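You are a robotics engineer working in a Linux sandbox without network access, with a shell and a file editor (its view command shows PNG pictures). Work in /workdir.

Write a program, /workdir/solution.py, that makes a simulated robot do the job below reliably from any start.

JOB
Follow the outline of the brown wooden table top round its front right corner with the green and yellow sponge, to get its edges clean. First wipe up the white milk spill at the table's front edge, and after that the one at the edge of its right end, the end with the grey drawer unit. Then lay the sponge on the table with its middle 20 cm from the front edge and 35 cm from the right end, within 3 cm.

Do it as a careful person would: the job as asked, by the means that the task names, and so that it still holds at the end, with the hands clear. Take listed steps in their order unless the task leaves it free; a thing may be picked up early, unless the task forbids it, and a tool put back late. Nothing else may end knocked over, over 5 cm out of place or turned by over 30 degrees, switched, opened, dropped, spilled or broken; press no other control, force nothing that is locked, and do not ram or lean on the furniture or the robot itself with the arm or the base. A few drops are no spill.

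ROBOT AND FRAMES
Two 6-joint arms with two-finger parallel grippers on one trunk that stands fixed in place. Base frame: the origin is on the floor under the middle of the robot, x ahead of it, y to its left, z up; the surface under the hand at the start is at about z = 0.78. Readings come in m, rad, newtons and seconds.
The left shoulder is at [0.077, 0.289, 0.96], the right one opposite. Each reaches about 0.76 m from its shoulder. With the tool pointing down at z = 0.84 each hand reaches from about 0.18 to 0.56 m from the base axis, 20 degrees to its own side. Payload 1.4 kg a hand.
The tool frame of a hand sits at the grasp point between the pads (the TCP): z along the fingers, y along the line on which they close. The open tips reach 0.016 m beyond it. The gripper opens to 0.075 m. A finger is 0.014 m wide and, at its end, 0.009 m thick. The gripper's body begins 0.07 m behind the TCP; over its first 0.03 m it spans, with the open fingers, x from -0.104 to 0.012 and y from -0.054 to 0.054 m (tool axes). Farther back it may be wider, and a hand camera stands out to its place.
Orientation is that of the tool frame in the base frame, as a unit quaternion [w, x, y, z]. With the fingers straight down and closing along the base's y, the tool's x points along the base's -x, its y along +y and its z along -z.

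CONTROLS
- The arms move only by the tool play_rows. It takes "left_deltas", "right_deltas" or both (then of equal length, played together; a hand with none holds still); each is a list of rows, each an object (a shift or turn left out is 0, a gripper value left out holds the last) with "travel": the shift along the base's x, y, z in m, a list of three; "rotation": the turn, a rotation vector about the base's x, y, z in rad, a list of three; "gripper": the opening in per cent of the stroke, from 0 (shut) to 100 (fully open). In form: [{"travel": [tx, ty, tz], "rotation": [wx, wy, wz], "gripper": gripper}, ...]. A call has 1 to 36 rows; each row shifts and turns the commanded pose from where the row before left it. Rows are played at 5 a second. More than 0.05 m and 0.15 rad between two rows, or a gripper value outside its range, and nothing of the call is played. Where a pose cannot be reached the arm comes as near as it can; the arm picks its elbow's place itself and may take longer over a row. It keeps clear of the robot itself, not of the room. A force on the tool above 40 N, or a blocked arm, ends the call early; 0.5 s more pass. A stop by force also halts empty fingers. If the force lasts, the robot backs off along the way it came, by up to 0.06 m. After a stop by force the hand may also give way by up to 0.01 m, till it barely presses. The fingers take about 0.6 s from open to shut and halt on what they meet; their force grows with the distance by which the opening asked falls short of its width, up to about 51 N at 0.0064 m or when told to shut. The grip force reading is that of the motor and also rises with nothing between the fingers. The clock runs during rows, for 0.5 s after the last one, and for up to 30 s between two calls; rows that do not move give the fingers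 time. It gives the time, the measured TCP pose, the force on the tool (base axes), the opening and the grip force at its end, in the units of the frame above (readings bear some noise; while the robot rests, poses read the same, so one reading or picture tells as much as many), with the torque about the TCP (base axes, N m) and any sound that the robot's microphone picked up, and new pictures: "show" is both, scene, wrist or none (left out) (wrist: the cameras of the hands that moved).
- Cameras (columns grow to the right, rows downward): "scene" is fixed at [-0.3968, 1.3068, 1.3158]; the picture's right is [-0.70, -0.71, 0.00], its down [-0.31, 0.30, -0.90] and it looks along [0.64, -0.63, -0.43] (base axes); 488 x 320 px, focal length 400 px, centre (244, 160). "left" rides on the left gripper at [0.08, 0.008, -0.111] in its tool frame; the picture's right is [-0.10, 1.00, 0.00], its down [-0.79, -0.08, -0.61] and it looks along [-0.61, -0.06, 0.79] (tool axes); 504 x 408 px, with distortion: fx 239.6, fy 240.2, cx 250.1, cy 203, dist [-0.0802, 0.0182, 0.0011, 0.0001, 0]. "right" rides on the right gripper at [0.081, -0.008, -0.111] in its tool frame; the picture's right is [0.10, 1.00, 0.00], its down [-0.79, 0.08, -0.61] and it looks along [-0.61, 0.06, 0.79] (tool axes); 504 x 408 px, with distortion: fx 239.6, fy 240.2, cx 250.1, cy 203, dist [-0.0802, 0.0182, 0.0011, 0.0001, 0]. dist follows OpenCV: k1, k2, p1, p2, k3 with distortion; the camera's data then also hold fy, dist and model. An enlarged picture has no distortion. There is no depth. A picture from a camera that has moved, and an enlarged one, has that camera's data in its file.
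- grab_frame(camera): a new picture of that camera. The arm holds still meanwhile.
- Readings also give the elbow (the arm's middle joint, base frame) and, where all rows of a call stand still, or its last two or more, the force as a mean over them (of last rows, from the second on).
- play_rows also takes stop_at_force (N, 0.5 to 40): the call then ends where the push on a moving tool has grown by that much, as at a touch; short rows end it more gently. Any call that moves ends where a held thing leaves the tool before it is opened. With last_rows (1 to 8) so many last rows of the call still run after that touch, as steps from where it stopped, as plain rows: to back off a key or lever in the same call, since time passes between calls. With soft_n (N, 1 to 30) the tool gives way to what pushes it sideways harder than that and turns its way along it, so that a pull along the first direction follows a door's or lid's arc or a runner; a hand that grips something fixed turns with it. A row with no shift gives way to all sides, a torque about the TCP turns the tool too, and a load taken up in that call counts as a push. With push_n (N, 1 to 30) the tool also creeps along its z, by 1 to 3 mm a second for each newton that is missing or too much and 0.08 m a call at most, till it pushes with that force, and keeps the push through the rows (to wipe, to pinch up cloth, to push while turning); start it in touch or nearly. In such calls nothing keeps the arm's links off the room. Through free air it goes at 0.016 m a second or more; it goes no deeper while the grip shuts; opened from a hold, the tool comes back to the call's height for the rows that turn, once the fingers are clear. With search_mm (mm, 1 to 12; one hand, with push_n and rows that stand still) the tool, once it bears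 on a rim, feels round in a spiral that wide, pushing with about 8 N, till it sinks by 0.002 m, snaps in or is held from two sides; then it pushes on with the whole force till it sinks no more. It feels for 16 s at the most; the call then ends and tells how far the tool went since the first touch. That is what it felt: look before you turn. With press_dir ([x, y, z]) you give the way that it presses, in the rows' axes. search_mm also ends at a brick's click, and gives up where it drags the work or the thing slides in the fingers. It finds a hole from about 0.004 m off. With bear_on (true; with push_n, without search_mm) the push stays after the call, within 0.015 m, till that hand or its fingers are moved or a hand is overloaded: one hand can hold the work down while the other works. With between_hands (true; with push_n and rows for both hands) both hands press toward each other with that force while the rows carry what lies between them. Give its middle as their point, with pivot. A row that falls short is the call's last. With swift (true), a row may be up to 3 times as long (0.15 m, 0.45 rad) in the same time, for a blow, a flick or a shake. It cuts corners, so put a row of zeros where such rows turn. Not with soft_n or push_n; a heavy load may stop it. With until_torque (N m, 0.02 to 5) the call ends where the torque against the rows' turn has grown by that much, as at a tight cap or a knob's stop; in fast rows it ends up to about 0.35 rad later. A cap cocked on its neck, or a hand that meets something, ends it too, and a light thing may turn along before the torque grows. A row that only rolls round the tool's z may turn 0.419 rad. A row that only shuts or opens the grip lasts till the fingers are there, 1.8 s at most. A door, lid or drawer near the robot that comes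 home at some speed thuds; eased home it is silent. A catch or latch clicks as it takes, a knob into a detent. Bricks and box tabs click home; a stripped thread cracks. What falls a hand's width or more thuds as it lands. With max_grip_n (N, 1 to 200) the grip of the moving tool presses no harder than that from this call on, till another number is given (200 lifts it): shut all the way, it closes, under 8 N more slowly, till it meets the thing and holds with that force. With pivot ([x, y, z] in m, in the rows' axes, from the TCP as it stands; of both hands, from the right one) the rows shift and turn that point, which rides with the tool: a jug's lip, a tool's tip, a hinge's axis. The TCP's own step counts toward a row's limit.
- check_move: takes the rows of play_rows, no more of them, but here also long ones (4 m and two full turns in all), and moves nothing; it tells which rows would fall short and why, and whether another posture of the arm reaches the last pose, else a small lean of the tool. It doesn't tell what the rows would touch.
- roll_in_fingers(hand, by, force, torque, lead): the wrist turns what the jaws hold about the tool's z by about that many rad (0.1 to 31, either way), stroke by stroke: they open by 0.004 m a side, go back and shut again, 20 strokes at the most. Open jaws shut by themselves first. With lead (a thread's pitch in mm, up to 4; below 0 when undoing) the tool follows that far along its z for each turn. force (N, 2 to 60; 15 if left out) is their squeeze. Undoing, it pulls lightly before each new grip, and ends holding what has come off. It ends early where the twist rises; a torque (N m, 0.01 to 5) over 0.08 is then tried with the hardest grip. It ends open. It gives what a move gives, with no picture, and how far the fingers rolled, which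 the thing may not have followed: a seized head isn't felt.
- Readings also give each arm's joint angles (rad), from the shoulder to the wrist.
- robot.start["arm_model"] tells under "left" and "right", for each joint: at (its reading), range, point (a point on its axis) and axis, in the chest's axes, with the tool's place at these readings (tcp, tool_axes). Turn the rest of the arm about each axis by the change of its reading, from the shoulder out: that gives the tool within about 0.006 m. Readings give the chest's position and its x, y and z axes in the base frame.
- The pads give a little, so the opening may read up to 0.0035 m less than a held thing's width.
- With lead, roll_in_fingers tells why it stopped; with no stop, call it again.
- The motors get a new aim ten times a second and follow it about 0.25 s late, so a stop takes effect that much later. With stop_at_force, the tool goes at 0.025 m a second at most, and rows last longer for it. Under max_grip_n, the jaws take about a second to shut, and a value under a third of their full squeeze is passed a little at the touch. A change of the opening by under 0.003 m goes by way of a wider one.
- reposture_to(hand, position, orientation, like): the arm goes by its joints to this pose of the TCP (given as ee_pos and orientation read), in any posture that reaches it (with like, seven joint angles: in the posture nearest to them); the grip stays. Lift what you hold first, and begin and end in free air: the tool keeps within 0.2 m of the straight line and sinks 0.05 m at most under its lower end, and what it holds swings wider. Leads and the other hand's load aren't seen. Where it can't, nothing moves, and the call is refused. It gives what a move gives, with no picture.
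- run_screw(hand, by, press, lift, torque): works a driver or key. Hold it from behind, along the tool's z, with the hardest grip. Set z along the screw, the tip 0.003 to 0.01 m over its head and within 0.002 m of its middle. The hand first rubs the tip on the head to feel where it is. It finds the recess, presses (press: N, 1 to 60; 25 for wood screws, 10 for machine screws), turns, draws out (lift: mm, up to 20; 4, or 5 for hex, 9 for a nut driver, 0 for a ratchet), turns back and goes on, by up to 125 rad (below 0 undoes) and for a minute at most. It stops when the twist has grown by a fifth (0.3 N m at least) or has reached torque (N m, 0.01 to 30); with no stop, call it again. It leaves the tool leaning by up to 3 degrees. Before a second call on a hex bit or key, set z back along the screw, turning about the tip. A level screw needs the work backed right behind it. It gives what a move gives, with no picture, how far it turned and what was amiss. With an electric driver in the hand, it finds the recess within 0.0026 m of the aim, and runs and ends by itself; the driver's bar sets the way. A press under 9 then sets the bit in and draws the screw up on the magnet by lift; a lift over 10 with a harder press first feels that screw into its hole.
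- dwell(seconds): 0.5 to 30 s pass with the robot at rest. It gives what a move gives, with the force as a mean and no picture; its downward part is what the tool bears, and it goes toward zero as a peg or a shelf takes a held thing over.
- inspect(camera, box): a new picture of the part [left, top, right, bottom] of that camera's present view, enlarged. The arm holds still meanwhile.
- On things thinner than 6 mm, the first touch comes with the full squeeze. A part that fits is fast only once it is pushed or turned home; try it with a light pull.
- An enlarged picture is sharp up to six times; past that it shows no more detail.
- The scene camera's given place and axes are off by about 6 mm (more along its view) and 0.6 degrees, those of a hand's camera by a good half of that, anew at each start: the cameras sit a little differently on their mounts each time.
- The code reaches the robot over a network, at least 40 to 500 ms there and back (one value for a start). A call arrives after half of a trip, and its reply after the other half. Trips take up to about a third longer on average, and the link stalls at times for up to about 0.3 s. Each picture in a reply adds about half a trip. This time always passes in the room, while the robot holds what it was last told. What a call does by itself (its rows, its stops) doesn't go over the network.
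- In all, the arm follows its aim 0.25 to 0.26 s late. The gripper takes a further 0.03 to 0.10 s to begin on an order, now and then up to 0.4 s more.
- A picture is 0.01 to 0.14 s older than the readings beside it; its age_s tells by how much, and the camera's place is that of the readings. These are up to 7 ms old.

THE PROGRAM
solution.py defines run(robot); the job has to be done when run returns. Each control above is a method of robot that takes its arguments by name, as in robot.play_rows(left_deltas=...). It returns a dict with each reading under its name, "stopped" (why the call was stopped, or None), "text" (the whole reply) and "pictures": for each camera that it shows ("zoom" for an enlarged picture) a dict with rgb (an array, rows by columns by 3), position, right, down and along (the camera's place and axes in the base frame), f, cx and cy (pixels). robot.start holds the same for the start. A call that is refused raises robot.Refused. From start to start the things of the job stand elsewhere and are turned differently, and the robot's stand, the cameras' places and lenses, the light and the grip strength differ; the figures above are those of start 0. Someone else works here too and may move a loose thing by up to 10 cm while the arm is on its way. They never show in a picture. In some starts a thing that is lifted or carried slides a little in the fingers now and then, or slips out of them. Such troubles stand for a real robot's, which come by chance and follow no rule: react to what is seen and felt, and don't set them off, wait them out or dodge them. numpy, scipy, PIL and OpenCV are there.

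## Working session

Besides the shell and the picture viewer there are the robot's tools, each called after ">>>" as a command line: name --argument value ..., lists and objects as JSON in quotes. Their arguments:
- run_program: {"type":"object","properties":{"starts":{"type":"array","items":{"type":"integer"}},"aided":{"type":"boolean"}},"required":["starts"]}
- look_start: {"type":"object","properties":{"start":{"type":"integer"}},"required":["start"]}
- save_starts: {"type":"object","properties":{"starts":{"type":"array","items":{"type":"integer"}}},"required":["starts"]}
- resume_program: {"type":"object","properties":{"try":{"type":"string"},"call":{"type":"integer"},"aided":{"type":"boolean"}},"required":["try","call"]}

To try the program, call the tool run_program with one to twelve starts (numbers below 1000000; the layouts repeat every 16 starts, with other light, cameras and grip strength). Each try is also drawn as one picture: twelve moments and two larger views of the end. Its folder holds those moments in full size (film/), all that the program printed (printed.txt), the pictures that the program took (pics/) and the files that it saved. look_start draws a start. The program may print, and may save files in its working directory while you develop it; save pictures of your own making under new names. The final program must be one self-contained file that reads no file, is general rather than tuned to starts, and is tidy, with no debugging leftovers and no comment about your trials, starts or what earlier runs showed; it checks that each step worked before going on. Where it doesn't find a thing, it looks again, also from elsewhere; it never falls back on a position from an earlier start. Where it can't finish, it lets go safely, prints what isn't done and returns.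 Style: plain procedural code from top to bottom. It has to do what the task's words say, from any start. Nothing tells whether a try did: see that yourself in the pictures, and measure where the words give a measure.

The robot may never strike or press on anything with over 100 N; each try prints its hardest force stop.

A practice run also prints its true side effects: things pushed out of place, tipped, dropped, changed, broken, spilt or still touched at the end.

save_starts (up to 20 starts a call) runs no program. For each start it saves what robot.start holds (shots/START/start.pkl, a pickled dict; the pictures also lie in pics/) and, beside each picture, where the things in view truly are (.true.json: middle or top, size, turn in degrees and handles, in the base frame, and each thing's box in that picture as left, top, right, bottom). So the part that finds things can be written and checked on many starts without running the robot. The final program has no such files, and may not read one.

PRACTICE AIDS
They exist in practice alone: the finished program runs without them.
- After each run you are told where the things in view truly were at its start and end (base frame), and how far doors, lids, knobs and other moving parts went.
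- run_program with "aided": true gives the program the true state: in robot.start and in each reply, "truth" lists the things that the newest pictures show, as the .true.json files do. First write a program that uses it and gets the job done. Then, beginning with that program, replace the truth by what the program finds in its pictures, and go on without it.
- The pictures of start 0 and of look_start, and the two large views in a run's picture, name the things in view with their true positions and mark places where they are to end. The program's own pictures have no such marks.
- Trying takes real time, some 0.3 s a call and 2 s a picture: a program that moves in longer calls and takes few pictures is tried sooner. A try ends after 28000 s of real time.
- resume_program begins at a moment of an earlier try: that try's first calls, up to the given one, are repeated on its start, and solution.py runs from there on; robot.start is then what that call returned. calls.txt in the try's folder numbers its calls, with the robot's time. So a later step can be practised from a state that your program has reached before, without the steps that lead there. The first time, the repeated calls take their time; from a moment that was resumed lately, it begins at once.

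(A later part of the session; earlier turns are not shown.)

```bash
cd /workdir && ls dev runs && wc -l dev/src.py && cat dev/src.py
```

```text
dev:
a.png
b.png
base.py
common.py
fit0.py
fit1.py
kin.py
m_left0.png
m_left1.png
m_right0.png
m_right1.png
m_scene0.png
m_scene1.png
mk.sh
mont.py
seg.py
src.py
t_start.py
tips.py
top.png
views.pkl
wrap.py

runs:
002_start5
003_start0
003_start16
003_start21
003_start5
007_start0
008_start0
873 dev/src.py
"""Wipe two milk spills along a table's outline with a sponge, then lay the sponge down.

The arms do not stand quite where they read, so every hand picture also refines one estimate of
the table, the spills and each arm's errors. A pose is [x, y, z, yaw, tilt, roll] of the true tool
in the base frame; tilt swings the fingers forward, which lengthens the reach. A place on the
table is (distance from the front edge, distance from the right end).
"""
import cv2
import numpy as np
from scipy.optimize import least_squares
from scipy.spatial.transform import Rotation

GOAL = np.array([0.20, 0.35])
TABLE_HEIGHT = 0.78
EDGE_PROFILE = ((0.010, -0.001), (0.001, -0.012), (0.001, -0.025))  # inset, height
SPONGE_HALF = np.array([0.045, 0.0305])
SPONGE_HEIGHT = 0.032
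SPONGE_ROUNDING = 0.007
FINGERTIP = (0.003, 0.0026, 0.016)  # in the tool frame; y counts from the pad's face

TILT = np.radians(28)
GRASP_HEIGHT = 0.022
GRIP_N = 15
PRESS_N = 5
SLACK = 0.010  # how far an arm has to stay from full stretch

# Ways to take the sponge: tilt, roll and twist in degrees, and shift towards its near end in m.
FLAT_GRASP = [(28, 0, 0, 0.0)]
ANY_GRASP = FLAT_GRASP + [(tilt, roll, twist, shift)
                          for roll, twist, shift in ((0, 0, 0.0), (0, 0, 0.02), (8, 12, 0.02), (15, 15, 0.025))
                          for tilt in (28, 36, 15)]

HANDS = ("left", "right")
OTHER = {"left": "right", "right": "left"}
JOINTS = [0, 1, 3, 4, 5, 6]
FINGERS_DOWN = np.diag([-1.0, 1.0, -1.0])
REST = {"left": np.array([0.25, 0.42, 0.97, 0.0, 0.3, 0.0]),
        "right": np.array([0.25, -0.40, 0.97, 0.0, 0.3, 0.0])}

# The estimate: the table's corner (x, y, z, yaw), the spills' middles, and for each arm six joint
# offsets, a shift of the hand, and a shift and a turn of the camera on its mount.
SPILL = {"front": slice(4, 6), "end": slice(6, 8)}
ARM = {"left": slice(8, 23), "right": slice(23, 38)}
ARM_SPREAD = [0.015, 0.015, 0.015, 0.04, 0.04, 0.08] + [0.005] * 3 + [0.003] * 3 + [0.006] * 3
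SPREAD = np.array([0.2, 0.2, 0.008, 0.2] + [0.2] * 4 + ARM_SPREAD * 2)
JOINT_PLAY = np.array([0.004, 0.004, 0.003, 0.006, 0.006, 0.006])
ACROSS = {"front": 0, "end": 1}  # the table coordinate that runs across each edge

job = {}


# ---------------------------------------------------------------- geometry

def turn(vector):
    return cv2.Rodrigues(np.asarray(vector, float))[0]


def turn_between(start, end):
    return Rotation.from_matrix(end @ start.T).as_rotvec()


def flat_turn(angle):
    return np.array([[np.cos(angle), -np.sin(angle)], [np.sin(angle), np.cos(angle)]])


def wrap(angle, period=2 * np.pi):
    return (angle + period / 2) % period - period / 2


def axes_of(pose):
    return Rotation.from_euler("ZYX", [pose[3], -pose[4], pose[5]]).as_matrix() @ FINGERS_DOWN


def raised(pose, height, back=0.0):
    return pose + [-back * np.cos(pose[3]), -back * np.sin(pose[3]), height, 0, 0, 0]


def to_table(points, estimate=None):
    table = job["estimate"] if estimate is None else estimate
    return (points - table[:2]) @ flat_turn(table[3])


def to_base(places):
    return job["estimate"][:2] + np.asarray(places) @ flat_turn(job["estimate"][3]).T


def table_pose(place, height, yaw, tilt, roll=0.0):
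    return np.r_[to_base(place), job["estimate"][2] + height, job["estimate"][3] + yaw, tilt, roll]


def polygon_middle(points):
    following = np.roll(points, -1, axis=0)
    cross = points[:, 0] * following[:, 1] - following[:, 0] * points[:, 1]
    return (points + following).T @ cross / (3 * cross.sum())


def outside_sponge(points, sponge):
    """Signed distance of points from the outline of a sponge at (x, y, yaw)."""
    beyond = np.abs((points - sponge[:2]) @ flat_turn(sponge[2])) - SPONGE_HALF + SPONGE_ROUNDING
    return np.linalg.norm(np.maximum(beyond, 0), axis=1) + np.minimum(beyond.max(axis=1), 0) - SPONGE_ROUNDING


# ---------------------------------------------------------------- arm model

def read_arm_model(start, hand):
    model, chest = start["arm_model"][hand], np.array(start["chest position"])
    axes = np.array(model["axis"])[JOINTS]
    return {"at": np.array(model["at"])[JOINTS], "range": np.array(model["range"])[JOINTS],
            "points": np.array(model["point"])[JOINTS] + chest,
            "axes": axes / np.linalg.norm(axes, axis=1, keepdims=True),
            "tcp": np.array(model["tcp"]) + chest,
            "tool": Rotation.from_matrix(np.array(model["tool_axes"]).T).as_matrix()}


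def forward(hand, joints):
    """Tool position, tool axes, Jacobian and joint places at these joint angles."""
    model = job["model"][hand]
    rotation, shift, axes, points = np.eye(3), np.zeros(3), [], []
    for axis, point, angle in zip(model["axes"], model["points"], joints - model["at"]):
        axes.append(rotation @ axis)
        points.append(rotation @ point + shift)
        rotation = rotation @ turn(axis * angle)
        shift = points[-1] - rotation @ point
    position, axes, points = rotation @ model["tcp"] + shift, np.array(axes), np.array(points)
    return position, rotation @ model["tool"], np.vstack([np.cross(axes, position - points).T, axes.T]), points


def true_tool(position, axes, jacobian, errors):
    """Where a tool that reads (position, axes) truly is."""
    twist = jacobian @ errors[:6]
    return position + twist[:3] + axes @ errors[6:9], turn(twist[3:]) @ axes


def solve_arm(hand, pose):
    """The reading (position, axes) that puts the true tool at pose, and the reach to spare there."""
    model, errors = job["model"][hand], job["estimate"][ARM[hand]]
    wanted, weight = axes_of(pose), np.array([1, 1, 1, 0.3, 0.3, 0.3])
    joints = model["at"].copy()
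    for _ in range(30):
        position, axes, jacobian, points = forward(hand, joints)
        true_position, true_axes = true_tool(position, axes, jacobian, errors)
        miss = weight * np.r_[pose[:3] - true_position, turn_between(true_axes, wanted)]
        if np.linalg.norm(miss) < 3e-4:
            break
        scaled = weight[:, None] * jacobian
        step = scaled.T @ np.linalg.solve(scaled @ scaled.T + 1e-4 * np.eye(6), miss)
        joints = np.clip(joints + step * min(1, 0.5 / np.abs(step).max()),
                         model["range"][:, 0] + 0.05, model["range"][:, 1] - 0.05)
    shoulder, elbow, wrist = points[1:4]
    spare = np.linalg.norm(elbow - shoulder) + np.linalg.norm(wrist - elbow) - np.linalg.norm(wrist - shoulder)
    if np.linalg.norm(miss) > 0.002:
        spare = -np.linalg.norm(miss)
    return position + pose[:3] - true_position, wanted @ true_axes.T @ axes, spare


def spare_reach(hand, *poses):
    return min(solve_arm(hand, pose)[2] for pose in poses)


def outward(hand, point):
    """The direction from the hand's shoulder to a point."""
    offset = point[:2] - job["model"][hand]["points"][0][:2]
    return np.arctan2(offset[1], offset[0])


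# ---------------------------------------------------------------- motion

def reading(hand):
    w, x, y, z = job["reply"][hand + "_orientation"]
    return np.array(job["reply"][hand + "_ee_pos"]), Rotation.from_quat([x, y, z, w]).as_matrix()


def jacobian_now(hand):
    return forward(hand, np.array(job["reply"][hand + "_joint angles"])[JOINTS])[2]


def pose_of(hand, position, axes):
    position, axes = true_tool(position, axes, jacobian_now(hand), job["estimate"][ARM[hand]])
    yaw, pitch, roll = Rotation.from_matrix(axes @ FINGERS_DOWN).as_euler("ZYX")
    return np.r_[position, yaw, -pitch, roll]


def pose_now(hand):
    return pose_of(hand, *reading(hand))


def play(hand, rows, **options):
    """Play rows; tell whether they all ran."""
    for first in range(0, len(rows), 36):
        reply = job["robot"].play_rows(**{hand + "_deltas": rows[first:first + 36]}, **options)
        job["reply"] = reply
        if reply["stopped"] or "out of reach" in reply["text"]:
            job["aim"][hand] = reading(hand)
            return False
    return True


def move(hand, poses, step=0.03, **options):
    """Take the true tool through the poses in straight lines; tell whether it got through."""
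    position, axes = job["aim"][hand]
    last, rows = pose_of(hand, position, axes), []
    for pose in poses:
        count = int(np.ceil(max(np.linalg.norm((pose - last)[:3]) / step, np.abs(pose - last)[3:].sum() / 0.1, 1)))
        for between in np.linspace(last, pose, count + 1)[1:]:
            next_position, next_axes, _ = solve_arm(hand, between)
            rows += split_row(next_position - position, turn_between(axes, next_axes))
            position, axes = next_position, next_axes
        last = pose
    job["aim"][hand] = position, axes
    return play(hand, rows, **options)


def split_row(travel, rotation):
    count = int(max(np.linalg.norm(travel) / 0.045, np.linalg.norm(rotation) / 0.14)) + 1
    return [{"travel": (travel / count).tolist(), "rotation": (rotation / count).tolist()}] * count


def settle(hand, tolerance=0.003):
    """Take out what the soft joints leave between the aim and the reading."""
    for _ in range(3):
        (position, axes), (aim, aim_axes) = reading(hand), job["aim"][hand]
        travel, rotation = aim - position, turn_between(axes, aim_axes)
        if np.linalg.norm(travel) < tolerance and np.linalg.norm(rotation) < 0.03:
            return
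        if not play(hand, split_row(travel, rotation)):
            return


def rise(hand, height):
    """Go straight up, if the tool is less than this far above the table."""
    pose = pose_now(hand)
    lift = job["estimate"][2] + height - pose[2]
    if lift > 0.01:
        move(hand, [raised(pose, lift)], step=0.015)
        settle(hand, 0.008)


def go_to_rest(hand):
    if np.linalg.norm(pose_now(hand)[:3] - REST[hand][:3]) > 0.04:
        rise(hand, 0.10)
        move(hand, [REST[hand]])


def set_fingers(hand, opening):
    play(hand, [{"gripper": opening}, {}], max_grip_n=GRIP_N)


def holds_sponge(hand):
    reply = job["reply"]
    return 0.012 < reply[hand + "_gripper_width"] < 0.062 and reply[hand + "_grip_force"] > 2


# ---------------------------------------------------------------- pictures

def grown(mask, pixels):
    kernel = cv2.getStructuringElement(cv2.MORPH_ELLIPSE, (2 * pixels + 1, 2 * pixels + 1))
    return cv2.dilate(mask.astype(np.uint8), kernel) > 0


def cleaned(mask):
    kernel = np.ones((3, 3), np.uint8)
    mask = cv2.morphologyEx(mask.astype(np.uint8), cv2.MORPH_CLOSE, kernel)
    return cv2.morphologyEx(mask, cv2.MORPH_OPEN, kernel) > 0


def blobs(mask, least):
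    count, labels, stats, _ = cv2.connectedComponentsWithStats(mask.astype(np.uint8))
    return [labels == k for k in range(1, count) if stats[k, cv2.CC_STAT_AREA] >= least]


def outline(mask):
    contours, _ = cv2.findContours(mask.astype(np.uint8), cv2.RETR_EXTERNAL, cv2.CHAIN_APPROX_NONE)
    return max(contours, key=len)[:, 0]


def inward(mask, pixels):
    """Unit directions in the picture that lead from these outline pixels into the mask."""
    smooth = cv2.GaussianBlur(mask.astype(np.float32), (0, 0), 2.5)
    slope = np.stack([cv2.Sobel(smooth, cv2.CV_32F, 1, 0), cv2.Sobel(smooth, cv2.CV_32F, 0, 1)], axis=-1)
    slope = slope[pixels[:, 1], pixels[:, 0]]
    return slope / (np.linalg.norm(slope, axis=1, keepdims=True) + 1e-9)


def spread_out(items, count):
    return items[np.linspace(0, len(items) - 1, min(count, len(items))).astype(int)]


def rays_of(view, pixels):
    flat = cv2.undistortPoints(np.asarray(pixels, float).reshape(-1, 1, 2), view["lens"], view["dist"])
    return np.c_[flat.reshape(-1, 2), np.ones(len(pixels))]


def pixels_of(view, camera, points):
    local = (points - camera[0]) @ camera[1]
    local[:, 2] = np.maximum(local[:, 2], 0.5 * np.linalg.norm(local[:, :2], axis=1))
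    return cv2.projectPoints(local, np.zeros(3), np.zeros(3), view["lens"], view["dist"])[0][:, 0]


def hits(camera, rays, height):
    """Where rays of a camera meet the level plane at this height."""
    directions = rays @ camera[1].T
    return camera[0][:2] + directions[:, :2] * ((height - camera[0][2]) / np.minimum(directions[:, 2:], -1e-3))


def blur_on_table(view, camera, points):
    """How uncertain points on the table are, from the size of a pixel there."""
    height = camera[0][2] - job["estimate"][2]
    squared = ((points - camera[0][:2]) ** 2).sum(axis=-1) + height ** 2
    return 0.0008 + squared / height / view["lens"][0, 0]


def camera_on_tool(view, errors):
    return view["mount"][0] + errors[9:12], turn(errors[12:15]) @ view["mount"][1]


def camera_of(view, estimate, joint_play=0.0):
    """The true place and axes of the camera that took a view."""
    errors = estimate[ARM[view["hand"]]].copy()
    errors[:6] += joint_play
    position, axes = true_tool(*view["tool"], view["jacobian"], errors)
    place, mount = camera_on_tool(view, errors)
    return position + axes @ place, axes @ mount


def make_view(hand, picture):
    """Sort a hand picture into wood, green and white, taking the gripper's body as neutral grey."""
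    position, axes = reading(hand)
    camera_axes = Rotation.from_matrix(np.array([picture["right"], picture["down"], picture["along"]]).T)
    view = {"hand": hand, "tool": (position, axes), "jacobian": jacobian_now(hand),
            "mount": (axes.T @ (picture["position"] - position), axes.T @ camera_axes.as_matrix()),
            "lens": np.array([[picture["f"], 0, picture["cx"]],
                              [0, picture.get("fy", picture["f"]), picture["cy"]], [0, 0, 1]]),
            "dist": np.array(picture.get("dist", np.zeros(5)), float),
            "gap": job["reply"][hand + "_gripper_width"] / 2}
    image = cv2.GaussianBlur(np.asarray(picture["rgb"], np.float32), (0, 0), 0.7) + 0.5
    rows, columns = image.shape[:2]
    grey = np.median(image[int(0.86 * rows):int(0.97 * rows), int(0.38 * columns):int(0.62 * columns)], axis=(0, 1))
    red, green, blue = (image * grey.mean() / grey).transpose(2, 0, 1)
    brown = (green > 0.48 * red) & (green < 0.80 * red)
    plain = brown & (blue < 0.44 * red) & (red > 0.8 * grey.mean())
    level = np.median(red[plain]) if plain.any() else 3 * grey.mean()
    view["wood"] = cleaned(plain | brown & (blue < 0.6 * red) & (red > 0.6 * level))
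    view["green"] = cleaned((green > 1.15 * red) & (green > 1.15 * blue) & (green > 0.1 * level))
    view["foam"] = cleaned((green >= 0.80 * red) & (green <= 1.15 * red) & (blue < 0.6 * red))
    view["white"] = (blue > 0.66 * red) & (blue > 0.6 * level) & ~view["green"]
    view["dark"] = (red - blue < 0.3 * level) & (red < 0.7 * level) & ~view["green"]
    view["paleness"] = blue / red

    zone = np.zeros((rows, columns), np.uint8)
< truncated lines 384-560 >
...ills"].keys():
        job["estimate"][SPILL[name]] = polygon_middle(hits(view["camera"], spills[name], job["estimate"][2]))
    empty = not holds_sponge(hand)
    sponge, rays, sure = find_sponge(view, view["camera"]) if not any(map(holds_sponge, HANDS)) else (None, None, False)
    view["camera"], refined = refine(view, edges, spills, find_fingertips(view) if empty else [],
                                     sponge if sure else np.zeros(3), rays if sure else None)
    for name, rim in spills.items():
        rim = hits(view["camera"], rim, job["estimate"][2])
        job["spills"][name] = rim - polygon_middle(rim)
    if sponge is not None:
        job["sponge"], view["sponge"] = (refined, "sure") if sure else (sponge, "rough")
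    return view


def look(hand):
    job["reply"] = job["robot"].dwell(seconds=0.5)
    return study(hand, job["robot"].grab_frame(camera=hand)["pictures"][hand])


def look_from(hand, pose):
    rise(hand, 0.08)
    move(hand, [pose])
    return look(hand)


def spill_rim(name):
    return to_table(job["estimate"][SPILL[name]] + job["spills"][name])


# ---------------------------------------------------------------- finding things

def survey():
    """Find the table's corner and both spills, and calibrate both arms on them."""
    for hand in ("right", "left"):
        study(hand, job["robot"].start["pictures"][hand])
    go_to_rest("left")
    for x, y, yaw in ((0.30, -0.10, 0.0), (0.25, -0.25, 0.0), (0.38, -0.15, -0.3), (0.30, -0.40, 0.3), (0.30, 0.0, 0.0)):
        if not job["table seen"]:
            look_from("right", np.array([x, y, 1.0, yaw, 0.25, 0.0]))
    if not job["table seen"]:
        raise RuntimeError("the table's front right corner was not found")

    stands = [((0.00, 0.22), 0.24, 0.0, 0.30), ((0.03, 0.10), 0.16, 0.2, 0.25), ((0.04, 0.22), 0.12, 0.3, TILT),
              ((0.02, 0.34), 0.20, 0.2, 0.30), ((0.08, 0.15), 0.20, -0.3, 0.25), ((-0.02, 0.05), 0.20, 0.0, 0.30)]
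    for count, stand in enumerate(stands):
        if count < 3 or len(job["spills"]) < 2:
            look_from("right", table_pose(*stand))
    go_to_rest("right")
    for stand in (((0.00, 0.42), 0.24, -0.2, 0.30), ((0.03, 0.34), 0.14, -0.4, 0.40)):
        look_from("left", table_pose(*stand))


def search_sponge():
    """Look from one place after another until the sponge is seen whole."""
    stands = [("left", (0.03, 0.45), 0.0), ("left", (0.12, 0.45), 0.0), ("left", (0.05, 0.62), 0.0),
              ("right", (0.03, 0.15), 0.0), ("right", (0.08, 0.25), 0.4), ("left", (0.15, 0.60), 0.3)]
    for hand, place, yaw in stands:
        for _ in range(2):
            if job["sponge"] is not None:
                go_to_rest(OTHER[hand := hand_for(job["sponge"])])
                bearing = outward(hand, job["sponge"])
                pose = raised(np.r_[job["sponge"][:2], job["estimate"][2], bearing, TILT, 0.0], 0.16, back=0.09)
                job["sponge"] = None
                if look_from(hand, pose)["sponge"] == "sure":
                    return
        go_to_rest(OTHER[hand])
        if look_from(hand, table_pose(place, 0.24, yaw, 0.35))["sponge"] == "sure":
            return
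    raise RuntimeError("the sponge was not found")


def hand_for(point):
    return min(HANDS, key=lambda hand: np.linalg.norm(point[:2] - job["model"][hand]["points"][0][:2]))


# ---------------------------------------------------------------- handling the sponge

def plan_grasp(hand, ways):
    """The first of these ways in which the hand reaches the sponge, as (pose, shift), or None."""
    x, y, angle = job["sponge"]
    bearing, present = outward(hand, job["sponge"]), pose_now(hand)[3]
    yaws = [bearing + wrap(angle + flip - bearing) for flip in (0, np.pi)]
    yaws.sort(key=lambda yaw: abs(yaw - bearing) + 0.3 * abs(yaw - present))
    for tilt, roll, twist, shift in ways:
        for yaw in yaws:
            side = np.sign(bearing - yaw)
            pose = raised(np.array([x, y, job["estimate"][2], yaw, 0, 0]), GRASP_HEIGHT, back=shift)
            pose[3:] += np.radians([side * twist, tilt, side * roll])
            if spare_reach(hand, pose, raised(pose, 0.04), raised(pose, 0.075, back=0.035)) > SLACK:
                return pose, shift
    return None


def pick_up(hand, ways):
    """Close in on the sponge in stages, looking anew at each; tell whether it is in the hand."""
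    go_to_rest(OTHER[hand])
    rise(hand, 0.08)
    set_fingers(hand, 100)
    stages = ((0.075, 0.035, 0.03, 0.03), (0.04, 0.0, 0.015, 0.012), (0.0, 0.0, 0.008, 0.009))
    stage = 0
    for _ in range(12):
        plan = plan_grasp(hand, ways)
        if plan is None:
            break
        height, back, step, tolerance = stages[stage]
        expected = job["sponge"]
        arrived = move(hand, [raised(plan[0], height, back)], step)
        settle(hand, 0.0025 if stage else 0.006)
        if look(hand)["sponge"] != "sure":
            break
        change = job["sponge"] - expected
        if not arrived or np.linalg.norm(change[:2]) > tolerance or abs(wrap(change[2], np.pi)) > 0.2:
            stage = 0
            rise(hand, 0.08)
        elif stage < 2:
            stage += 1
        else:
            set_fingers(hand, 0)
            job["grasp"] = pose_now(hand), plan[1]
            if holds_sponge(hand):
                return True
            set_fingers(hand, 100)
            break
    rise(hand, 0.08)
    job["sponge sure"] = False
    return False


def laying_pose(hand, place, yaw):
    """The pose at which the held sponge lies with its middle on this place."""
    grasp, shift = job["grasp"]
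    return raised(table_pose(place, GRASP_HEIGHT, yaw, grasp[4], grasp[5]), 0.0, back=shift)


def let_go(hand):
    set_fingers(hand, 100)
    pose = pose_now(hand)
    move(hand, [raised(pose, 0.05), raised(pose, 0.09, back=0.04)], step=0.015)
    settle(hand, 0.008)
    job["sponge"] = np.r_[pose[:2], pose[3]]
    job["sponge sure"] = look(hand)["sponge"] == "sure"


def carry(hand, pose):
    """Carry the sponge low over the table and lower it to pose; tell whether it is still held."""
    rise(hand, GRASP_HEIGHT + 0.025)
    if not (holds_sponge(hand) and move(hand, [raised(pose, 0.025)], step=0.02)):
        return False
    settle(hand, 0.004)
    return holds_sponge(hand) and move(hand, [pose], step=0.008) and holds_sponge(hand)


def release_here(hand):
    """Open the hand where it is, with the sponge on the table if it still holds it."""
    if holds_sponge(hand):
        pose = pose_now(hand)
        move(hand, [raised(pose, job["estimate"][2] + GRASP_HEIGHT - pose[2])], step=0.008)
    let_go(hand)


def handover_pose(giver, taker):
    """A dry place to lay the sponge that leaves both arms the most reach."""
    wet = [spill_rim(name) for name in job["spills"] if name not in job["clean"]]
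    options = []
    for front in (0.085, 0.12, 0.17):
        for end in np.arange(0.15, 0.50, 0.025):
            for yaw in (-0.4, 0.0, 0.4):
                if all(outside_sponge(rim, np.array([front, end, yaw])).min() > 0.03 for rim in wet):
                    pose = laying_pose(giver, (front, end), yaw)
                    gives = spare_reach(giver, pose, raised(pose, 0.05))
                    takes = spare_reach(taker, table_pose((front, end), GRASP_HEIGHT + 0.04, yaw, TILT))
                    options.append((gives > SLACK, min(gives, takes), pose))
    return max(options, key=lambda option: option[:2])[2]


def fetch(hand):
    """Get the sponge flat into this hand, by way of the other one if it lies out of reach."""
    for _ in range(8):
        if not job["sponge sure"]:
            search_sponge()
            job["sponge sure"] = True
        if plan_grasp(hand, FLAT_GRASP):
            if pick_up(hand, FLAT_GRASP):
                return
            continue
        giver = hand_for(job["sponge"])
        giver = next((helper for helper in (giver, OTHER[giver]) if plan_grasp(helper, ANY_GRASP)), None)
        if giver is None:
            raise RuntimeError("the sponge lies out of reach")
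        if pick_up(giver, ANY_GRASP):
            carry(giver, handover_pose(giver, hand))
            release_here(giver)
    raise RuntimeError("the sponge could not be picked up")


# ---------------------------------------------------------------- wiping

def wiping_pose(place, yaw):
    return laying_pose("right", place, yaw)


def stroke(poses):
    """Slide the pressed sponge through the poses; tell whether it went all the way in the hand."""
    before = job["aim"]["right"][0] if len(poses) < 2 else poses[-2][:3]
    if not (move("right", poses, step=0.012, push_n=PRESS_N, press_dir=[0, 0, -1]) and holds_sponge("right")):
        return False
    # Pressing bends the arm aside: aim the next stroke off by as much.
    (aim, axes), heading = job["aim"]["right"], (poses[-1][:3] - before)[:2]
    side = np.array([-heading[1], heading[0], 0]) / max(np.linalg.norm(heading), 1e-6)
    job["aim"]["right"] = aim + side * np.clip(side @ (reading("right")[0] - aim), -0.015, 0.015), axes
    return True


def scrub_plan(name):
    """The sponge's yaw and its lanes over a spill, as pairs of places: corner side and far side."""
    rim, across = spill_rim(name), ACROSS[name]
    low, high, half = rim.min(axis=0), rim.max(axis=0), SPONGE_HALF - 0.002
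    outer = max(low[across] + half[across] - 0.02, half[across] + 0.01)
    inner = max(high[across] - half[across] + 0.02, outer)
    lanes = np.linspace(outer, inner, int(np.ceil((inner - outer) / 0.025)) + 1)
    near = max(low[1 - across] - half[1 - across] - 0.03, half[1 - across] + 0.01)
    for overshoot in (0.045, 0.035, 0.025, 0.015, 0.005):
        far = high[1 - across] - half[1 - across] + overshoot
        ends = [[np.roll([lane, along], across) for along in (near, far)] for lane in lanes]
        for yaw in np.radians([0, 10, 20, 30, 40]):
            if spare_reach("right", wiping_pose(ends[-1][1], yaw)) > 1.5 * SLACK:
                return yaw, ends
    raise RuntimeError(f"the {name} spill lies out of reach")


def scrub(name):
    yaw, lanes = scrub_plan(name)
    job["wetted"].add(name)
    for near, far in lanes * 3:
        if not stroke([wiping_pose(place, yaw) for place in (near, far, near)]):
            return False
    return True


def milk_left(hand, name):
    """Look at a spill's place; give the area that is still milky, or None if it is hidden."""
    rim = spill_rim(name)
    low, high = np.maximum(rim.min(axis=0) - 0.035, 0.018), rim.max(axis=0) + 0.035
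    cell = 0.0015
    grid = np.stack(np.meshgrid(np.arange(low[0], high[0], cell), np.arange(low[1], high[1], cell)), axis=-1)
    points = np.c_[to_base(grid.reshape(-1, 2)), np.full(grid[..., 0].size, job["estimate"][2])]
    for offset in ((-0.02, 0.14), (0.02, 0.17), (-0.04, 0.10)):
        view = look_from(hand, table_pose(rim.mean(axis=0) + offset, 0.14, 0.0, 0.2))
        pixels = pixels_of(view, view["camera"], points).reshape(grid.shape).astype(np.float32)
        hidden = view["blind"] | grown(view["green"] | view["foam"], 4)
        seen = cv2.remap(hidden.astype(np.uint8), pixels, None, cv2.INTER_NEAREST, borderValue=1) == 0
        if seen.mean() > 0.9:
            paleness = cv2.remap(cv2.GaussianBlur(view["paleness"], (0, 0), 1.0), pixels, None, cv2.INTER_LINEAR)
            milky = cleaned(seen & (paleness > min(np.median(paleness[seen]), 0.33) + 0.13))
            return milky.sum() * cell ** 2
    return None


def is_clean(hand, name):
    area = milk_left(hand, name)
    print(f"milk left of the {name} spill: " + ("not seen" if area is None else f"{area * 1e4:.1f} square cm"))
    return area is not None and area < 0.3e-4


def follow_outline(yaw):
    """Slide along the front edge, round the corner and into the right end."""
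    front, end = SPONGE_HALF + [0.005, 0.014]
    start = to_table(pose_now("right")[:2])[1]
    radius = 0.015
    bend = [(front + radius * (1 - np.sin(angle)), end + radius * (1 - np.cos(angle)))
            for angle in np.linspace(np.pi / 2, 0, 4)]
    return stroke([wiping_pose((front, start - 0.02), yaw), wiping_pose((front, end + 0.05), 0.0)]) \
        and stroke([wiping_pose(place, 0.0) for place in bend])


def wipe_edges():
    """Wipe what is still to be wiped, in one contact; tell whether it is all done."""
    name = "end" if job["corner rounded"] else "front"
    yaw, lanes = scrub_plan(name)
    if not carry("right", wiping_pose(lanes[0][0], yaw)):
        return False
    if not job["corner rounded"]:
        near, far = lanes[0]
        if "front" not in job["clean"]:
            if not (scrub("front") and stroke([wiping_pose(near - [0, 0.06], yaw)])):
                return False
            if is_clean("left", "front"):
                job["clean"].add("front")
            go_to_rest("left")
        if "front" not in job["clean"]:
            return False
        if not (stroke([wiping_pose(far, yaw), wiping_pose(near, yaw)]) and follow_outline(yaw)):
            return False
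        job["corner rounded"] = True
    if not scrub("end"):
        return False
    if is_clean("right", "end"):
        job["clean"].add("end")
    return "end" in job["clean"]


# ---------------------------------------------------------------- laying the sponge down

def goal_pose(hand, tilt=None):
    yaw = outward(hand, to_base(GOAL)) - job["estimate"][3]
    return laying_pose(hand, GOAL, yaw) if tilt is None else table_pose(GOAL, GRASP_HEIGHT, yaw, tilt)


def goal_miss():
    if not job["sponge sure"]:
        search_sponge()
        job["sponge sure"] = True
    return np.linalg.norm(to_table(job["sponge"][:2]) - GOAL)


def lay_sponge():
    spare = {hand: spare_reach(hand, goal_pose(hand, TILT), raised(goal_pose(hand, TILT), 0.05)) for hand in HANDS}
    hand = "right" if spare["right"] > min(1.5 * SLACK, spare["left"]) else "left"
    if hand == "left" and holds_sponge("right"):
        carry("right", handover_pose("right", "left"))
    if not holds_sponge(hand):
        release_here("right")
    for _ in range(5):
        if not holds_sponge(hand):
            fetch(hand)
        carry(hand, goal_pose(hand))
        release_here(hand)
        if goal_miss() < 0.015:
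            break
    for hand in HANDS:
        go_to_rest(hand)
    return goal_miss()


def run(robot):
    job.clear()
    job.update({"robot": robot, "reply": robot.start, "model": {hand: read_arm_model(robot.start, hand) for hand in HANDS},
                "estimate": np.r_[0.0, 0.0, TABLE_HEIGHT, np.zeros(len(SPREAD) - 3)], "covariance": np.diag(SPREAD ** 2),
                "views": {"left": 0, "right": 0}, "table seen": False, "spills": {}, "sponge": None,
                "sponge sure": False, "wetted": set(), "clean": set(), "corner rounded": False})
    job["aim"] = {hand: reading(hand) for hand in HANDS}
    survey()
    for _ in range(6):
        fetch("right")
        if wipe_edges():
            break
        release_here("right")
    print("miss", lay_sponge())
```

```bash
cd /workdir && cat dev/wrap.py dev/mk.sh dev/mont.py dev/t_start.py dev/common.py
```

```text
# ======== development wrapper
import pickle as _pk, types as _ty, traceback as _tb, time as _time
_LOG=[]; _run=run
def _truth(r):
    return {a['name']:a for a in (r.get('truth') or [])}
def _say(*a):
    open('trace.txt','a').write(' '.join(str(x) for x in a)+'\n')
class _Proxy:
    def __init__(s,r): s._r=r; s.start=r.start; s.Refused=r.Refused; s.n=0
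    def __getattr__(s,name):
        def f(**kw):
            r=getattr(s._r,name)(**kw); s.n+=1
            who='>'.join(fr.name for fr in _tb.extract_stack()[:-1] if fr.name in globals() and fr.name not in('run','play','<module>'))
            _LOG.append((who,name,kw,r))
            if name=='play_rows':
                h='left' if 'left_deltas' in kw else 'right'
                extra=[l[:150] for l in r['text'].split('\n') if not l.startswith(('left_','right_','chest','time_s','left joints','right joints'))]
                _say(s.n,r['time_s'],who,h[0],len(kw[h+'_deltas']),'err',((np.array(r[h+'_ee_pos'])-job['aim'][h][0])*1000).round().astype(int).tolist(),'p',r[h+'_ee_pos'],'F',r[h+'_contact_force'],'w',r[h+'_gripper_width'],r[h+'_grip_force'],extra or '')
            return r
        return f
_study=study
def study(hand,picture):
    t0=_time.process_time(); v=_study(hand,picture); e=job['estimate']
    t=_truth(_LOG[-1][3] if _LOG else job['robot'].start).get('sponge')
    s=job['sponge']
    _say('   VIEW',job['robot'].n,hand,'%.1fs'%(_time.process_time()-t0),'table',e[:4].round(4).tolist(),'sp',v['sponge'],None if s is None else (s.round(4).tolist(),to_table(s[:2]).round(4).tolist()),'true',t and t['centre'],t and t['top_z'])
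    return v
def run(robot):
    try: _run(_Proxy(robot))
    finally:
        e=job['estimate']; _say('END table',e[:4].round(4).tolist(),{k:to_table(e[v]).round(4).tolist() for k,v in SPILL.items()})
        for h in HANDS: _say('END',h,np.degrees(e[ARM[h]][:6]).round(1).tolist(),(e[ARM[h]][6:12]*1000).round(1).tolist())
        _pk.dump((robot.start,_LOG),open('log.pkl','wb'))
cat /workdir/dev/src.py /workdir/dev/wrap.py > /workdir/solution.py
import sys,pickle,numpy as np,cv2
def mont(ims,out='a.png',cols=4,w=378):
    ims=[cv2.resize(np.ascontiguousarray(i),(w,int(w*408/504)),interpolation=cv2.INTER_AREA) for i in ims]
    while len(ims)%cols: ims.append(ims[0]*0)
    cv2.imwrite(out,np.vstack([np.hstack(ims[k:k+cols]) for k in range(0,len(ims),cols)]))
if __name__=='__main__':
    L=pickle.load(open(f'../runs/{sys.argv[1]}/log.pkl','rb'));ims=[]
    for k,(t,r) in enumerate(L):
        for c,p in r.get('pictures',{}).items():
            if t=='start':continue
            im=np.ascontiguousarray(np.asarray(p['rgb'])[:,:,::-1]);cv2.putText(im,f'{k} {t} {c[0]}',(5,395),0,0.8,(0,255,255),2);ims.append(im)
    a,b=(int(sys.argv[2]),int(sys.argv[3])) if len(sys.argv)>2 else (0,20)
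    print(len(ims));mont(ims[a:b])
import src,numpy as np,sys,time
from common import *
from src import *
def init(s):
    job.clear()
    job.update({"reply": s, "model": {hand: read_arm_model(s, hand) for hand in HANDS},
                "estimate": np.r_[0.0, 0.0, TABLE_HEIGHT, np.zeros(len(SPREAD) - 3)], "covariance": np.diag(SPREAD ** 2),
                "views": {"left": 0, "right": 0}, "table seen": False, "spills": {}, "sponge": None,
                "sponge sure": False, "wetted": set(), "clean": set(), "corner rounded": False})
if __name__=='__main__':
  for i in list(range(16))+[119,149]:
    s=load(i);init(s);t=time.time()
    o=[study(h,s['pictures'][h])['sponge'] for h in('right','left')]
    e=job['estimate']
    print(i,job['table seen'],((e[:2]-corner(i))*1000).round(),round(e[2],3),np.degrees(e[3]).round(1),list(job['spills']),o,None if job['sponge'] is None else ((job['sponge'][:2]-truth(i)['sponge']['centre'][:2])*1000).round(),'%.1f'%(time.time()-t))
import pickle,json,numpy as np,cv2
from scipy.spatial.transform import Rotation as Rot
def load(i): return pickle.load(open(f'/workdir/shots/{i}/start.pkl','rb'))
def truth(i):
    t=json.load(open(f'/workdir/shots/{i}/pics/000_scene.true.json'))['things']
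    return {a['name']:a for a in t}
def corner(i):
    t=truth(i)['table front strip']['top']; return np.array([t[0]-0.13,t[1]-0.87])
def proj(p,P,R=None,C=None):
    R=np.array([p['right'],p['down'],p['along']]).T if R is None else R
    C=p['position'] if C is None else C
    q=(np.asarray(P)-C)@R
    z=np.maximum(q[...,2],1e-3)
    x=q[...,0]/z;y=q[...,1]/z
    d=p.get('dist',np.zeros(5)); r2=np.minimum(x*x+y*y,4)
    k=1+d[0]*r2+d[1]*r2*r2+d[4]*r2**3
    xd=x*k+2*d[2]*x*y+d[3]*(r2+2*x*x); yd=y*k+d[2]*(r2+2*y*y)+2*d[3]*x*y
    return np.stack([p['f']*xd+p['cx'],p.get('fy',p['f'])*yd+p['cy']],-1)
def topview(p,x0,x1,y0,y1,res=0.001,z=0.78,R=None,C=None):
    xs=np.arange(x1,x0,-res);ys=np.arange(y1,y0,-res)
    X,Y=np.meshgrid(xs,ys,indexing='ij')
    uv=proj(p,np.stack([X,Y,X*0+z],-1),R,C).astype(np.float32)
    return cv2.remap(np.asarray(p['rgb']),uv[...,0],uv[...,1],cv2.INTER_LINEAR)
```

```bash
cd /workdir && sed -n 380,565p dev/src.py
```

```text
    """Rays along the straight borders of the wood that are the front edge and the right end."""
    regions = blobs(view["wood"], 1500)
    if not regions:
        return {}
    pixels = np.vstack([outline(region) for region in regions])
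    pixels = pixels[~view["blind"][pixels[:, 1], pixels[:, 0]]]
    if len(pixels) < 40:
        return {}
    into = inward(view["wood"], pixels)
    pixels = pixels - 0.5 * into
    rays, height = rays_of(view, pixels), job["estimate"][2] - 0.012
    points = hits(camera, rays, height)
    along = hits(camera, rays_of(view, pixels + into[:, ::-1] * [1, -1]), height) - points
    normals = along[:, ::-1] * [1, -1] / (np.linalg.norm(along, axis=1, keepdims=True) + 1e-12)
    normals *= np.sign((normals * (hits(camera, rays_of(view, pixels + into), height) - points)).sum(axis=1))[:, None]
    sharp = blur_on_table(view, camera, points) < 0.008

    edges = {}
    for name, across in ACROSS.items():
        facing = job["estimate"][3] + across * np.pi / 2
        usable = sharp & (normals @ [np.cos(facing), np.sin(facing)] > 0.8)
        if job["table seen"]:
            usable &= np.abs(to_table(points)[:, across]) < (0.025 if job["views"][view["hand"]] > 1 else 0.07)
        candidates, best = np.flatnonzero(usable), []
        if len(candidates) < 40:
            continue
        for angle in facing + np.radians(np.arange(-20, 20.1, 0.5)):
            offsets = points[candidates] @ [np.cos(angle), np.sin(angle)]
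            ordered = np.sort(offsets)
            first = np.argmax(np.searchsorted(ordered, ordered + 0.005) - np.arange(len(ordered)))
            best = max(best, candidates[np.abs(offsets - ordered[first] - 0.0025) < 0.003], key=len)
        if len(best) >= 40 and np.ptp(points[best], axis=0).max() > 0.07:
            edges[name] = rays[best[np.argsort(points[best, 1 - across])]]
    return edges


def start_table(edges, camera):
    """Take a first guess at the table's corner from two edges that meet there."""
    if len(edges) < 2:
        return
    front, end = (hits(camera, edges[name], job["estimate"][2] - 0.012) for name in ("front", "end"))
    yaw = -np.arctan(np.polyfit(front[:, 1], front[:, 0], 1)[0])
    front, end = front @ flat_turn(yaw), end @ flat_turn(yaw)
    corner = np.array([np.median(front[:, 0]), np.median(end[:, 1])])
    if -0.03 < front[:, 1].min() - corner[1] < 0.10 and -0.03 < end[:, 0].min() - corner[0] < 0.10:
        job["estimate"][[0, 1, 3]] = np.r_[flat_turn(yaw) @ corner, yaw]
        job["table seen"] = True


def find_spills(view, camera):
    """Outline rays of the white patches that lie in full view on the wood beside an edge."""
    spills = {}
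    for patch in blobs(view["white"], 60):
        around = grown(patch, 5) & ~grown(patch, 3)
        if (grown(patch, 2) & view["blind"]).any() or view["wood"][around].mean() < 0.9:
            continue
        rays = rays_of(view, outline(patch))
        points = hits(camera, rays, job["estimate"][2])
        area, place = cv2.contourArea(points.astype(np.float32)), to_table(points.mean(axis=0))
        name = "front" if place[0] < place[1] else "end"
        if name in job["wetted"] or not (0.0005 < area < 0.012 and 0 < place.min() < 0.16):
            continue
        if name in job["spills"] and np.linalg.norm(points.mean(axis=0) - job["estimate"][SPILL[name]]) > 0.07:
            continue
        if blur_on_table(view, camera, points).max() < 0.008:
            spills[name] = rays
    return spills


def sponge_misfit(camera, rays, table_height, sponge):
    """How far rays pass outside the sponge's green layer."""
    top = table_height + SPONGE_HEIGHT
    return np.minimum(*(outside_sponge(hits(camera, rays, height), sponge) for height in (top, top - 0.004)))


def find_sponge(view, camera):
    """Fit the sponge's outline to a green patch: its (x, y, yaw), the rays, and whether it is sure."""
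    found, table_height = [], job["estimate"][2]
    for patch in blobs(view["green"], 120):
        pixels = outline(patch)
        rays = rays_of(view, pixels - 0.5 * inward(patch, pixels))
        points = hits(camera, rays, table_height + SPONGE_HEIGHT)
        share = cv2.contourArea(points.astype(np.float32)) / (4 * SPONGE_HALF.prod())
        middle = points.mean(axis=0)
        place, free = to_table(middle), ~view["blind"][pixels[:, 1], pixels[:, 0]]
        if not (0.1 < share < 2 and -0.03 < place[0] < 0.45 and -0.03 < place[1] < 0.9 and free.sum() > 20):
            continue
        rays = spread_out(rays[free], 32)
        fit = min((least_squares(lambda sponge: sponge_misfit(camera, rays, table_height, sponge), np.r_[middle, yaw],
                                 loss="soft_l1", f_scale=0.002, x_scale=[1, 1, 20])
                   for yaw in np.arange(4) * np.pi / 4), key=lambda result: result.cost)
        sure = share > 0.7 and free.mean() > 0.65 and np.percentile(np.abs(fit.fun), 80) < 0.004
        found.append((sure, share, fit.x, rays))
    if not found:
        return None, None, False
    sure, _, sponge, rays = max(found, key=lambda entry: entry[:2])
    return sponge, rays, sure


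def refine(view, edges, spills, tips, sponge, sponge_rays):
    """Fold one view into the estimate. Return the camera and the sponge's place as refined by it."""
    prior, size = job["estimate"], len(job["estimate"])
    weights = np.linalg.cholesky(np.linalg.inv(job["covariance"])).T
    guess = camera_of(view, prior)
    edges = {name: spread_out(rays, 10) for name, rays in edges.items()}
    blur = {name: blur_on_table(view, guess, hits(guess, rays, prior[2])) for name, rays in edges.items()}
    spill_blur = {name: 0.4 * blur_on_table(view, guess, prior[SPILL[name]]) for name in spills}
    sponge_blur = blur_on_table(view, guess, sponge[:2])

    def misfit(values):
        estimate, joint_play, sponge_now = values[:size], values[size:size + 6], values[size + 6:]
        camera, seen = camera_of(view, estimate, joint_play), [[0.0]]
        for name, rays in edges.items():
            gaps = [to_table(hits(camera, rays, estimate[2] + drop), estimate)[:, ACROSS[name]] - inset
                    for inset, drop in EDGE_PROFILE]
            seen.append(np.max(gaps, axis=0) / blur[name])
        for name, rays in spills.items():
            middle = polygon_middle(hits(camera, rays, estimate[2] + 0.001))
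            seen.append((middle - estimate[SPILL[name]]) / spill_blur[name])
        place, mount = camera_on_tool(view, estimate[ARM[view["hand"]]])
        for tip, ray in tips:
            local = (tip - place) @ mount
            seen.append((local[:2] / local[2] - ray[:2]) * view["lens"][0, 0] / 1.5)
        if sponge_rays is not None:
            seen.append(sponge_misfit(camera, sponge_rays, estimate[2], sponge_now) / sponge_blur)
        seen = np.concatenate(seen)
        return np.r_[weights @ (estimate - prior), joint_play / JOINT_PLAY, (sponge_now - sponge) / [0.1, 0.1, 1.0],
                     seen * np.sqrt(2 / (1 + np.sqrt(1 + seen ** 2)))]

    fit = least_squares(misfit, np.r_[prior, np.zeros(6), sponge], method="lm", x_scale="jac", max_nfev=1500)
    job["estimate"] = fit.x[:size]
    job["covariance"] = np.linalg.inv(fit.jac.T @ fit.jac)[:size, :size]
    job["views"][view["hand"]] += bool(edges)
    return camera_of(view, job["estimate"], fit.x[size:size + 6]), fit.x[size + 6:]


def study(hand, picture):
    """Learn what a hand picture shows. The view's "sponge" is None, "rough" or "sure"."""
    view = make_view(hand, picture)
    view["camera"], view["sponge"] = camera_of(view, job["estimate"]), None
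    edges = find_edges(view, view["camera"])
    if not job["table seen"]:
        start_table(edges, view["camera"])
    if not job["table seen"]:
        return view
    spills = find_spills(view, view["camera"])
    for name in spills.keys() - job["spills"].keys():
        job["estimate"][SPILL[name]] = polygon_middle(hits(view["camera"], spills[name], job["estimate"][2]))
    empty = not holds_sponge(hand)
    sponge, rays, sure = find_sponge(view, view["camera"]) if not any(map(holds_sponge, HANDS)) else (None, None, False)
    view["camera"], refined = refine(view, edges, spills, find_fingertips(view) if empty else [],
                                     sponge if sure else np.zeros(3), rays if sure else None)
    for name, rim in spills.items():
        rim = hits(view["camera"], rim, job["estimate"][2])
        job["spills"][name] = rim - polygon_middle(rim)
    if sponge is not None:
        job["sponge"], view["sponge"] = (refined, "sure") if sure else (sponge, "rough")
    return view


def look(hand):
    job["reply"] = job["robot"].dwell(seconds=0.5)
    return study(hand, job["robot"].grab_frame(camera=hand)["pictures"][hand])


def look_from(hand, pose):
    rise(hand, 0.08)
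    move(hand, [pose])
    return look(hand)


def spill_rim(name):
    return to_table(job["estimate"][SPILL[name]] + job["spills"][name])


# ---------------------------------------------------------------- finding things

def survey():
    """Find the table's corner and both spills, and calibrate both arms on them."""
    for hand in ("right", "left"):
        study(hand, job["robot"].start["pictures"][hand])
    go_to_rest("left")
    for x, y, yaw in ((0.30, -0.10, 0.0), (0.25, -0.25, 0.0), (0.38, -0.15, -0.3), (0.30, -0.40, 0.3), (0.30, 0.0, 0.0)):
        if not job["table seen"]:
            look_from("right", np.array([x, y, 1.0, yaw, 0.25, 0.0]))
    if not job["table seen"]:
```

View /workdir/start0/pics/000_scene.png

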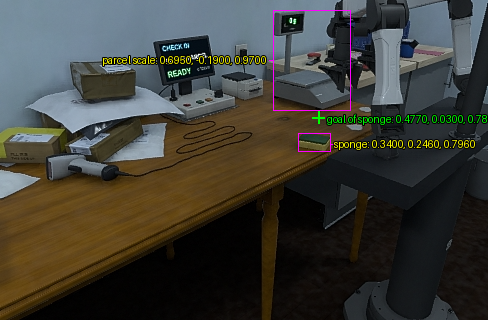

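```bash
cd /workdir && sed -n 340,381p dev/src.py; sh dev/mk.sh; wc -l solution.py
```

```text
    plain = brown & (blue < 0.44 * red) & (red > 0.8 * grey.mean())
    level = np.median(red[plain]) if plain.any() else 3 * grey.mean()
    view["wood"] = cleaned(plain | brown & (blue < 0.6 * red) & (red > 0.6 * level))
    view["green"] = cleaned((green > 1.15 * red) & (green > 1.15 * blue) & (green > 0.1 * level))
    view["foam"] = cleaned((green >= 0.80 * red) & (green <= 1.15 * red) & (blue < 0.6 * red))
    view["white"] = (blue > 0.66 * red) & (blue > 0.6 * level) & ~view["green"]
    view["dark"] = (red - blue < 0.3 * level) & (red < 0.7 * level) & ~view["green"]
    view["paleness"] = blue / red

    zone = np.zeros((rows, columns), np.uint8)
    mount = camera_on_tool(view, job["estimate"][ARM[hand]])
    finger = np.array([[0.005, 0, 0.016], [0.005, 0.005, 0.016], [-0.02, 0.045, -0.05],
                       [-0.09, 0, -0.07], [-0.09, 0.04, -0.07]]) + [0, view["gap"], 0]
    for side in (-1, 1):
        corners = pixels_of(view, mount, finger * [1, side, 1])
        cv2.fillConvexPoly(zone, cv2.convexHull(corners.astype(np.int32)), 1)
    zone[int(0.7 * rows):] = 1
    view["blind"] = grown(cleaned(grown(zone, 14) & view["dark"] & ~view["wood"] & ~view["foam"]), 4)
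    view["blind"][:3] = view["blind"][int(0.78 * rows):] = view["blind"][:, :3] = view["blind"][:, -3:] = True
    return view


def find_fingertips(view):
    """The ray to each fingertip that stands clear against the wood."""
    mount, tips, half = camera_on_tool(view, job["estimate"][ARM[view["hand"]]]), [], 22
    for side in (-1, 1):
        tip = np.array([FINGERTIP[0], side * (view["gap"] + FINGERTIP[1]), FINGERTIP[2]])
        left, top = np.round(pixels_of(view, mount, tip[None])[0]).astype(int) - half
        window = np.s_[top:top + 2 * half, left:left + 2 * half]
        for finger in blobs(view["dark"][window], 100):
            rows, columns = np.nonzero(finger)
            around = grown(finger, 5) & ~grown(finger, 2)
            around[rows.min() + 8:] = False
            if rows.min() > 5 and finger[-1].any() and view["wood"][window][around].mean() > 0.95:
                end = rows < rows.min() + 4
                tips.append((tip, rays_of(view, [[columns[end].mean() + left, rows[end].mean() + top]])[0]))
    return tips


def find_edges(view, camera):
    """Rays along the straight borders of the wood that are the front edge and the right end."""
    regions = blobs(view["wood"], 1500)
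908 solution.py
```

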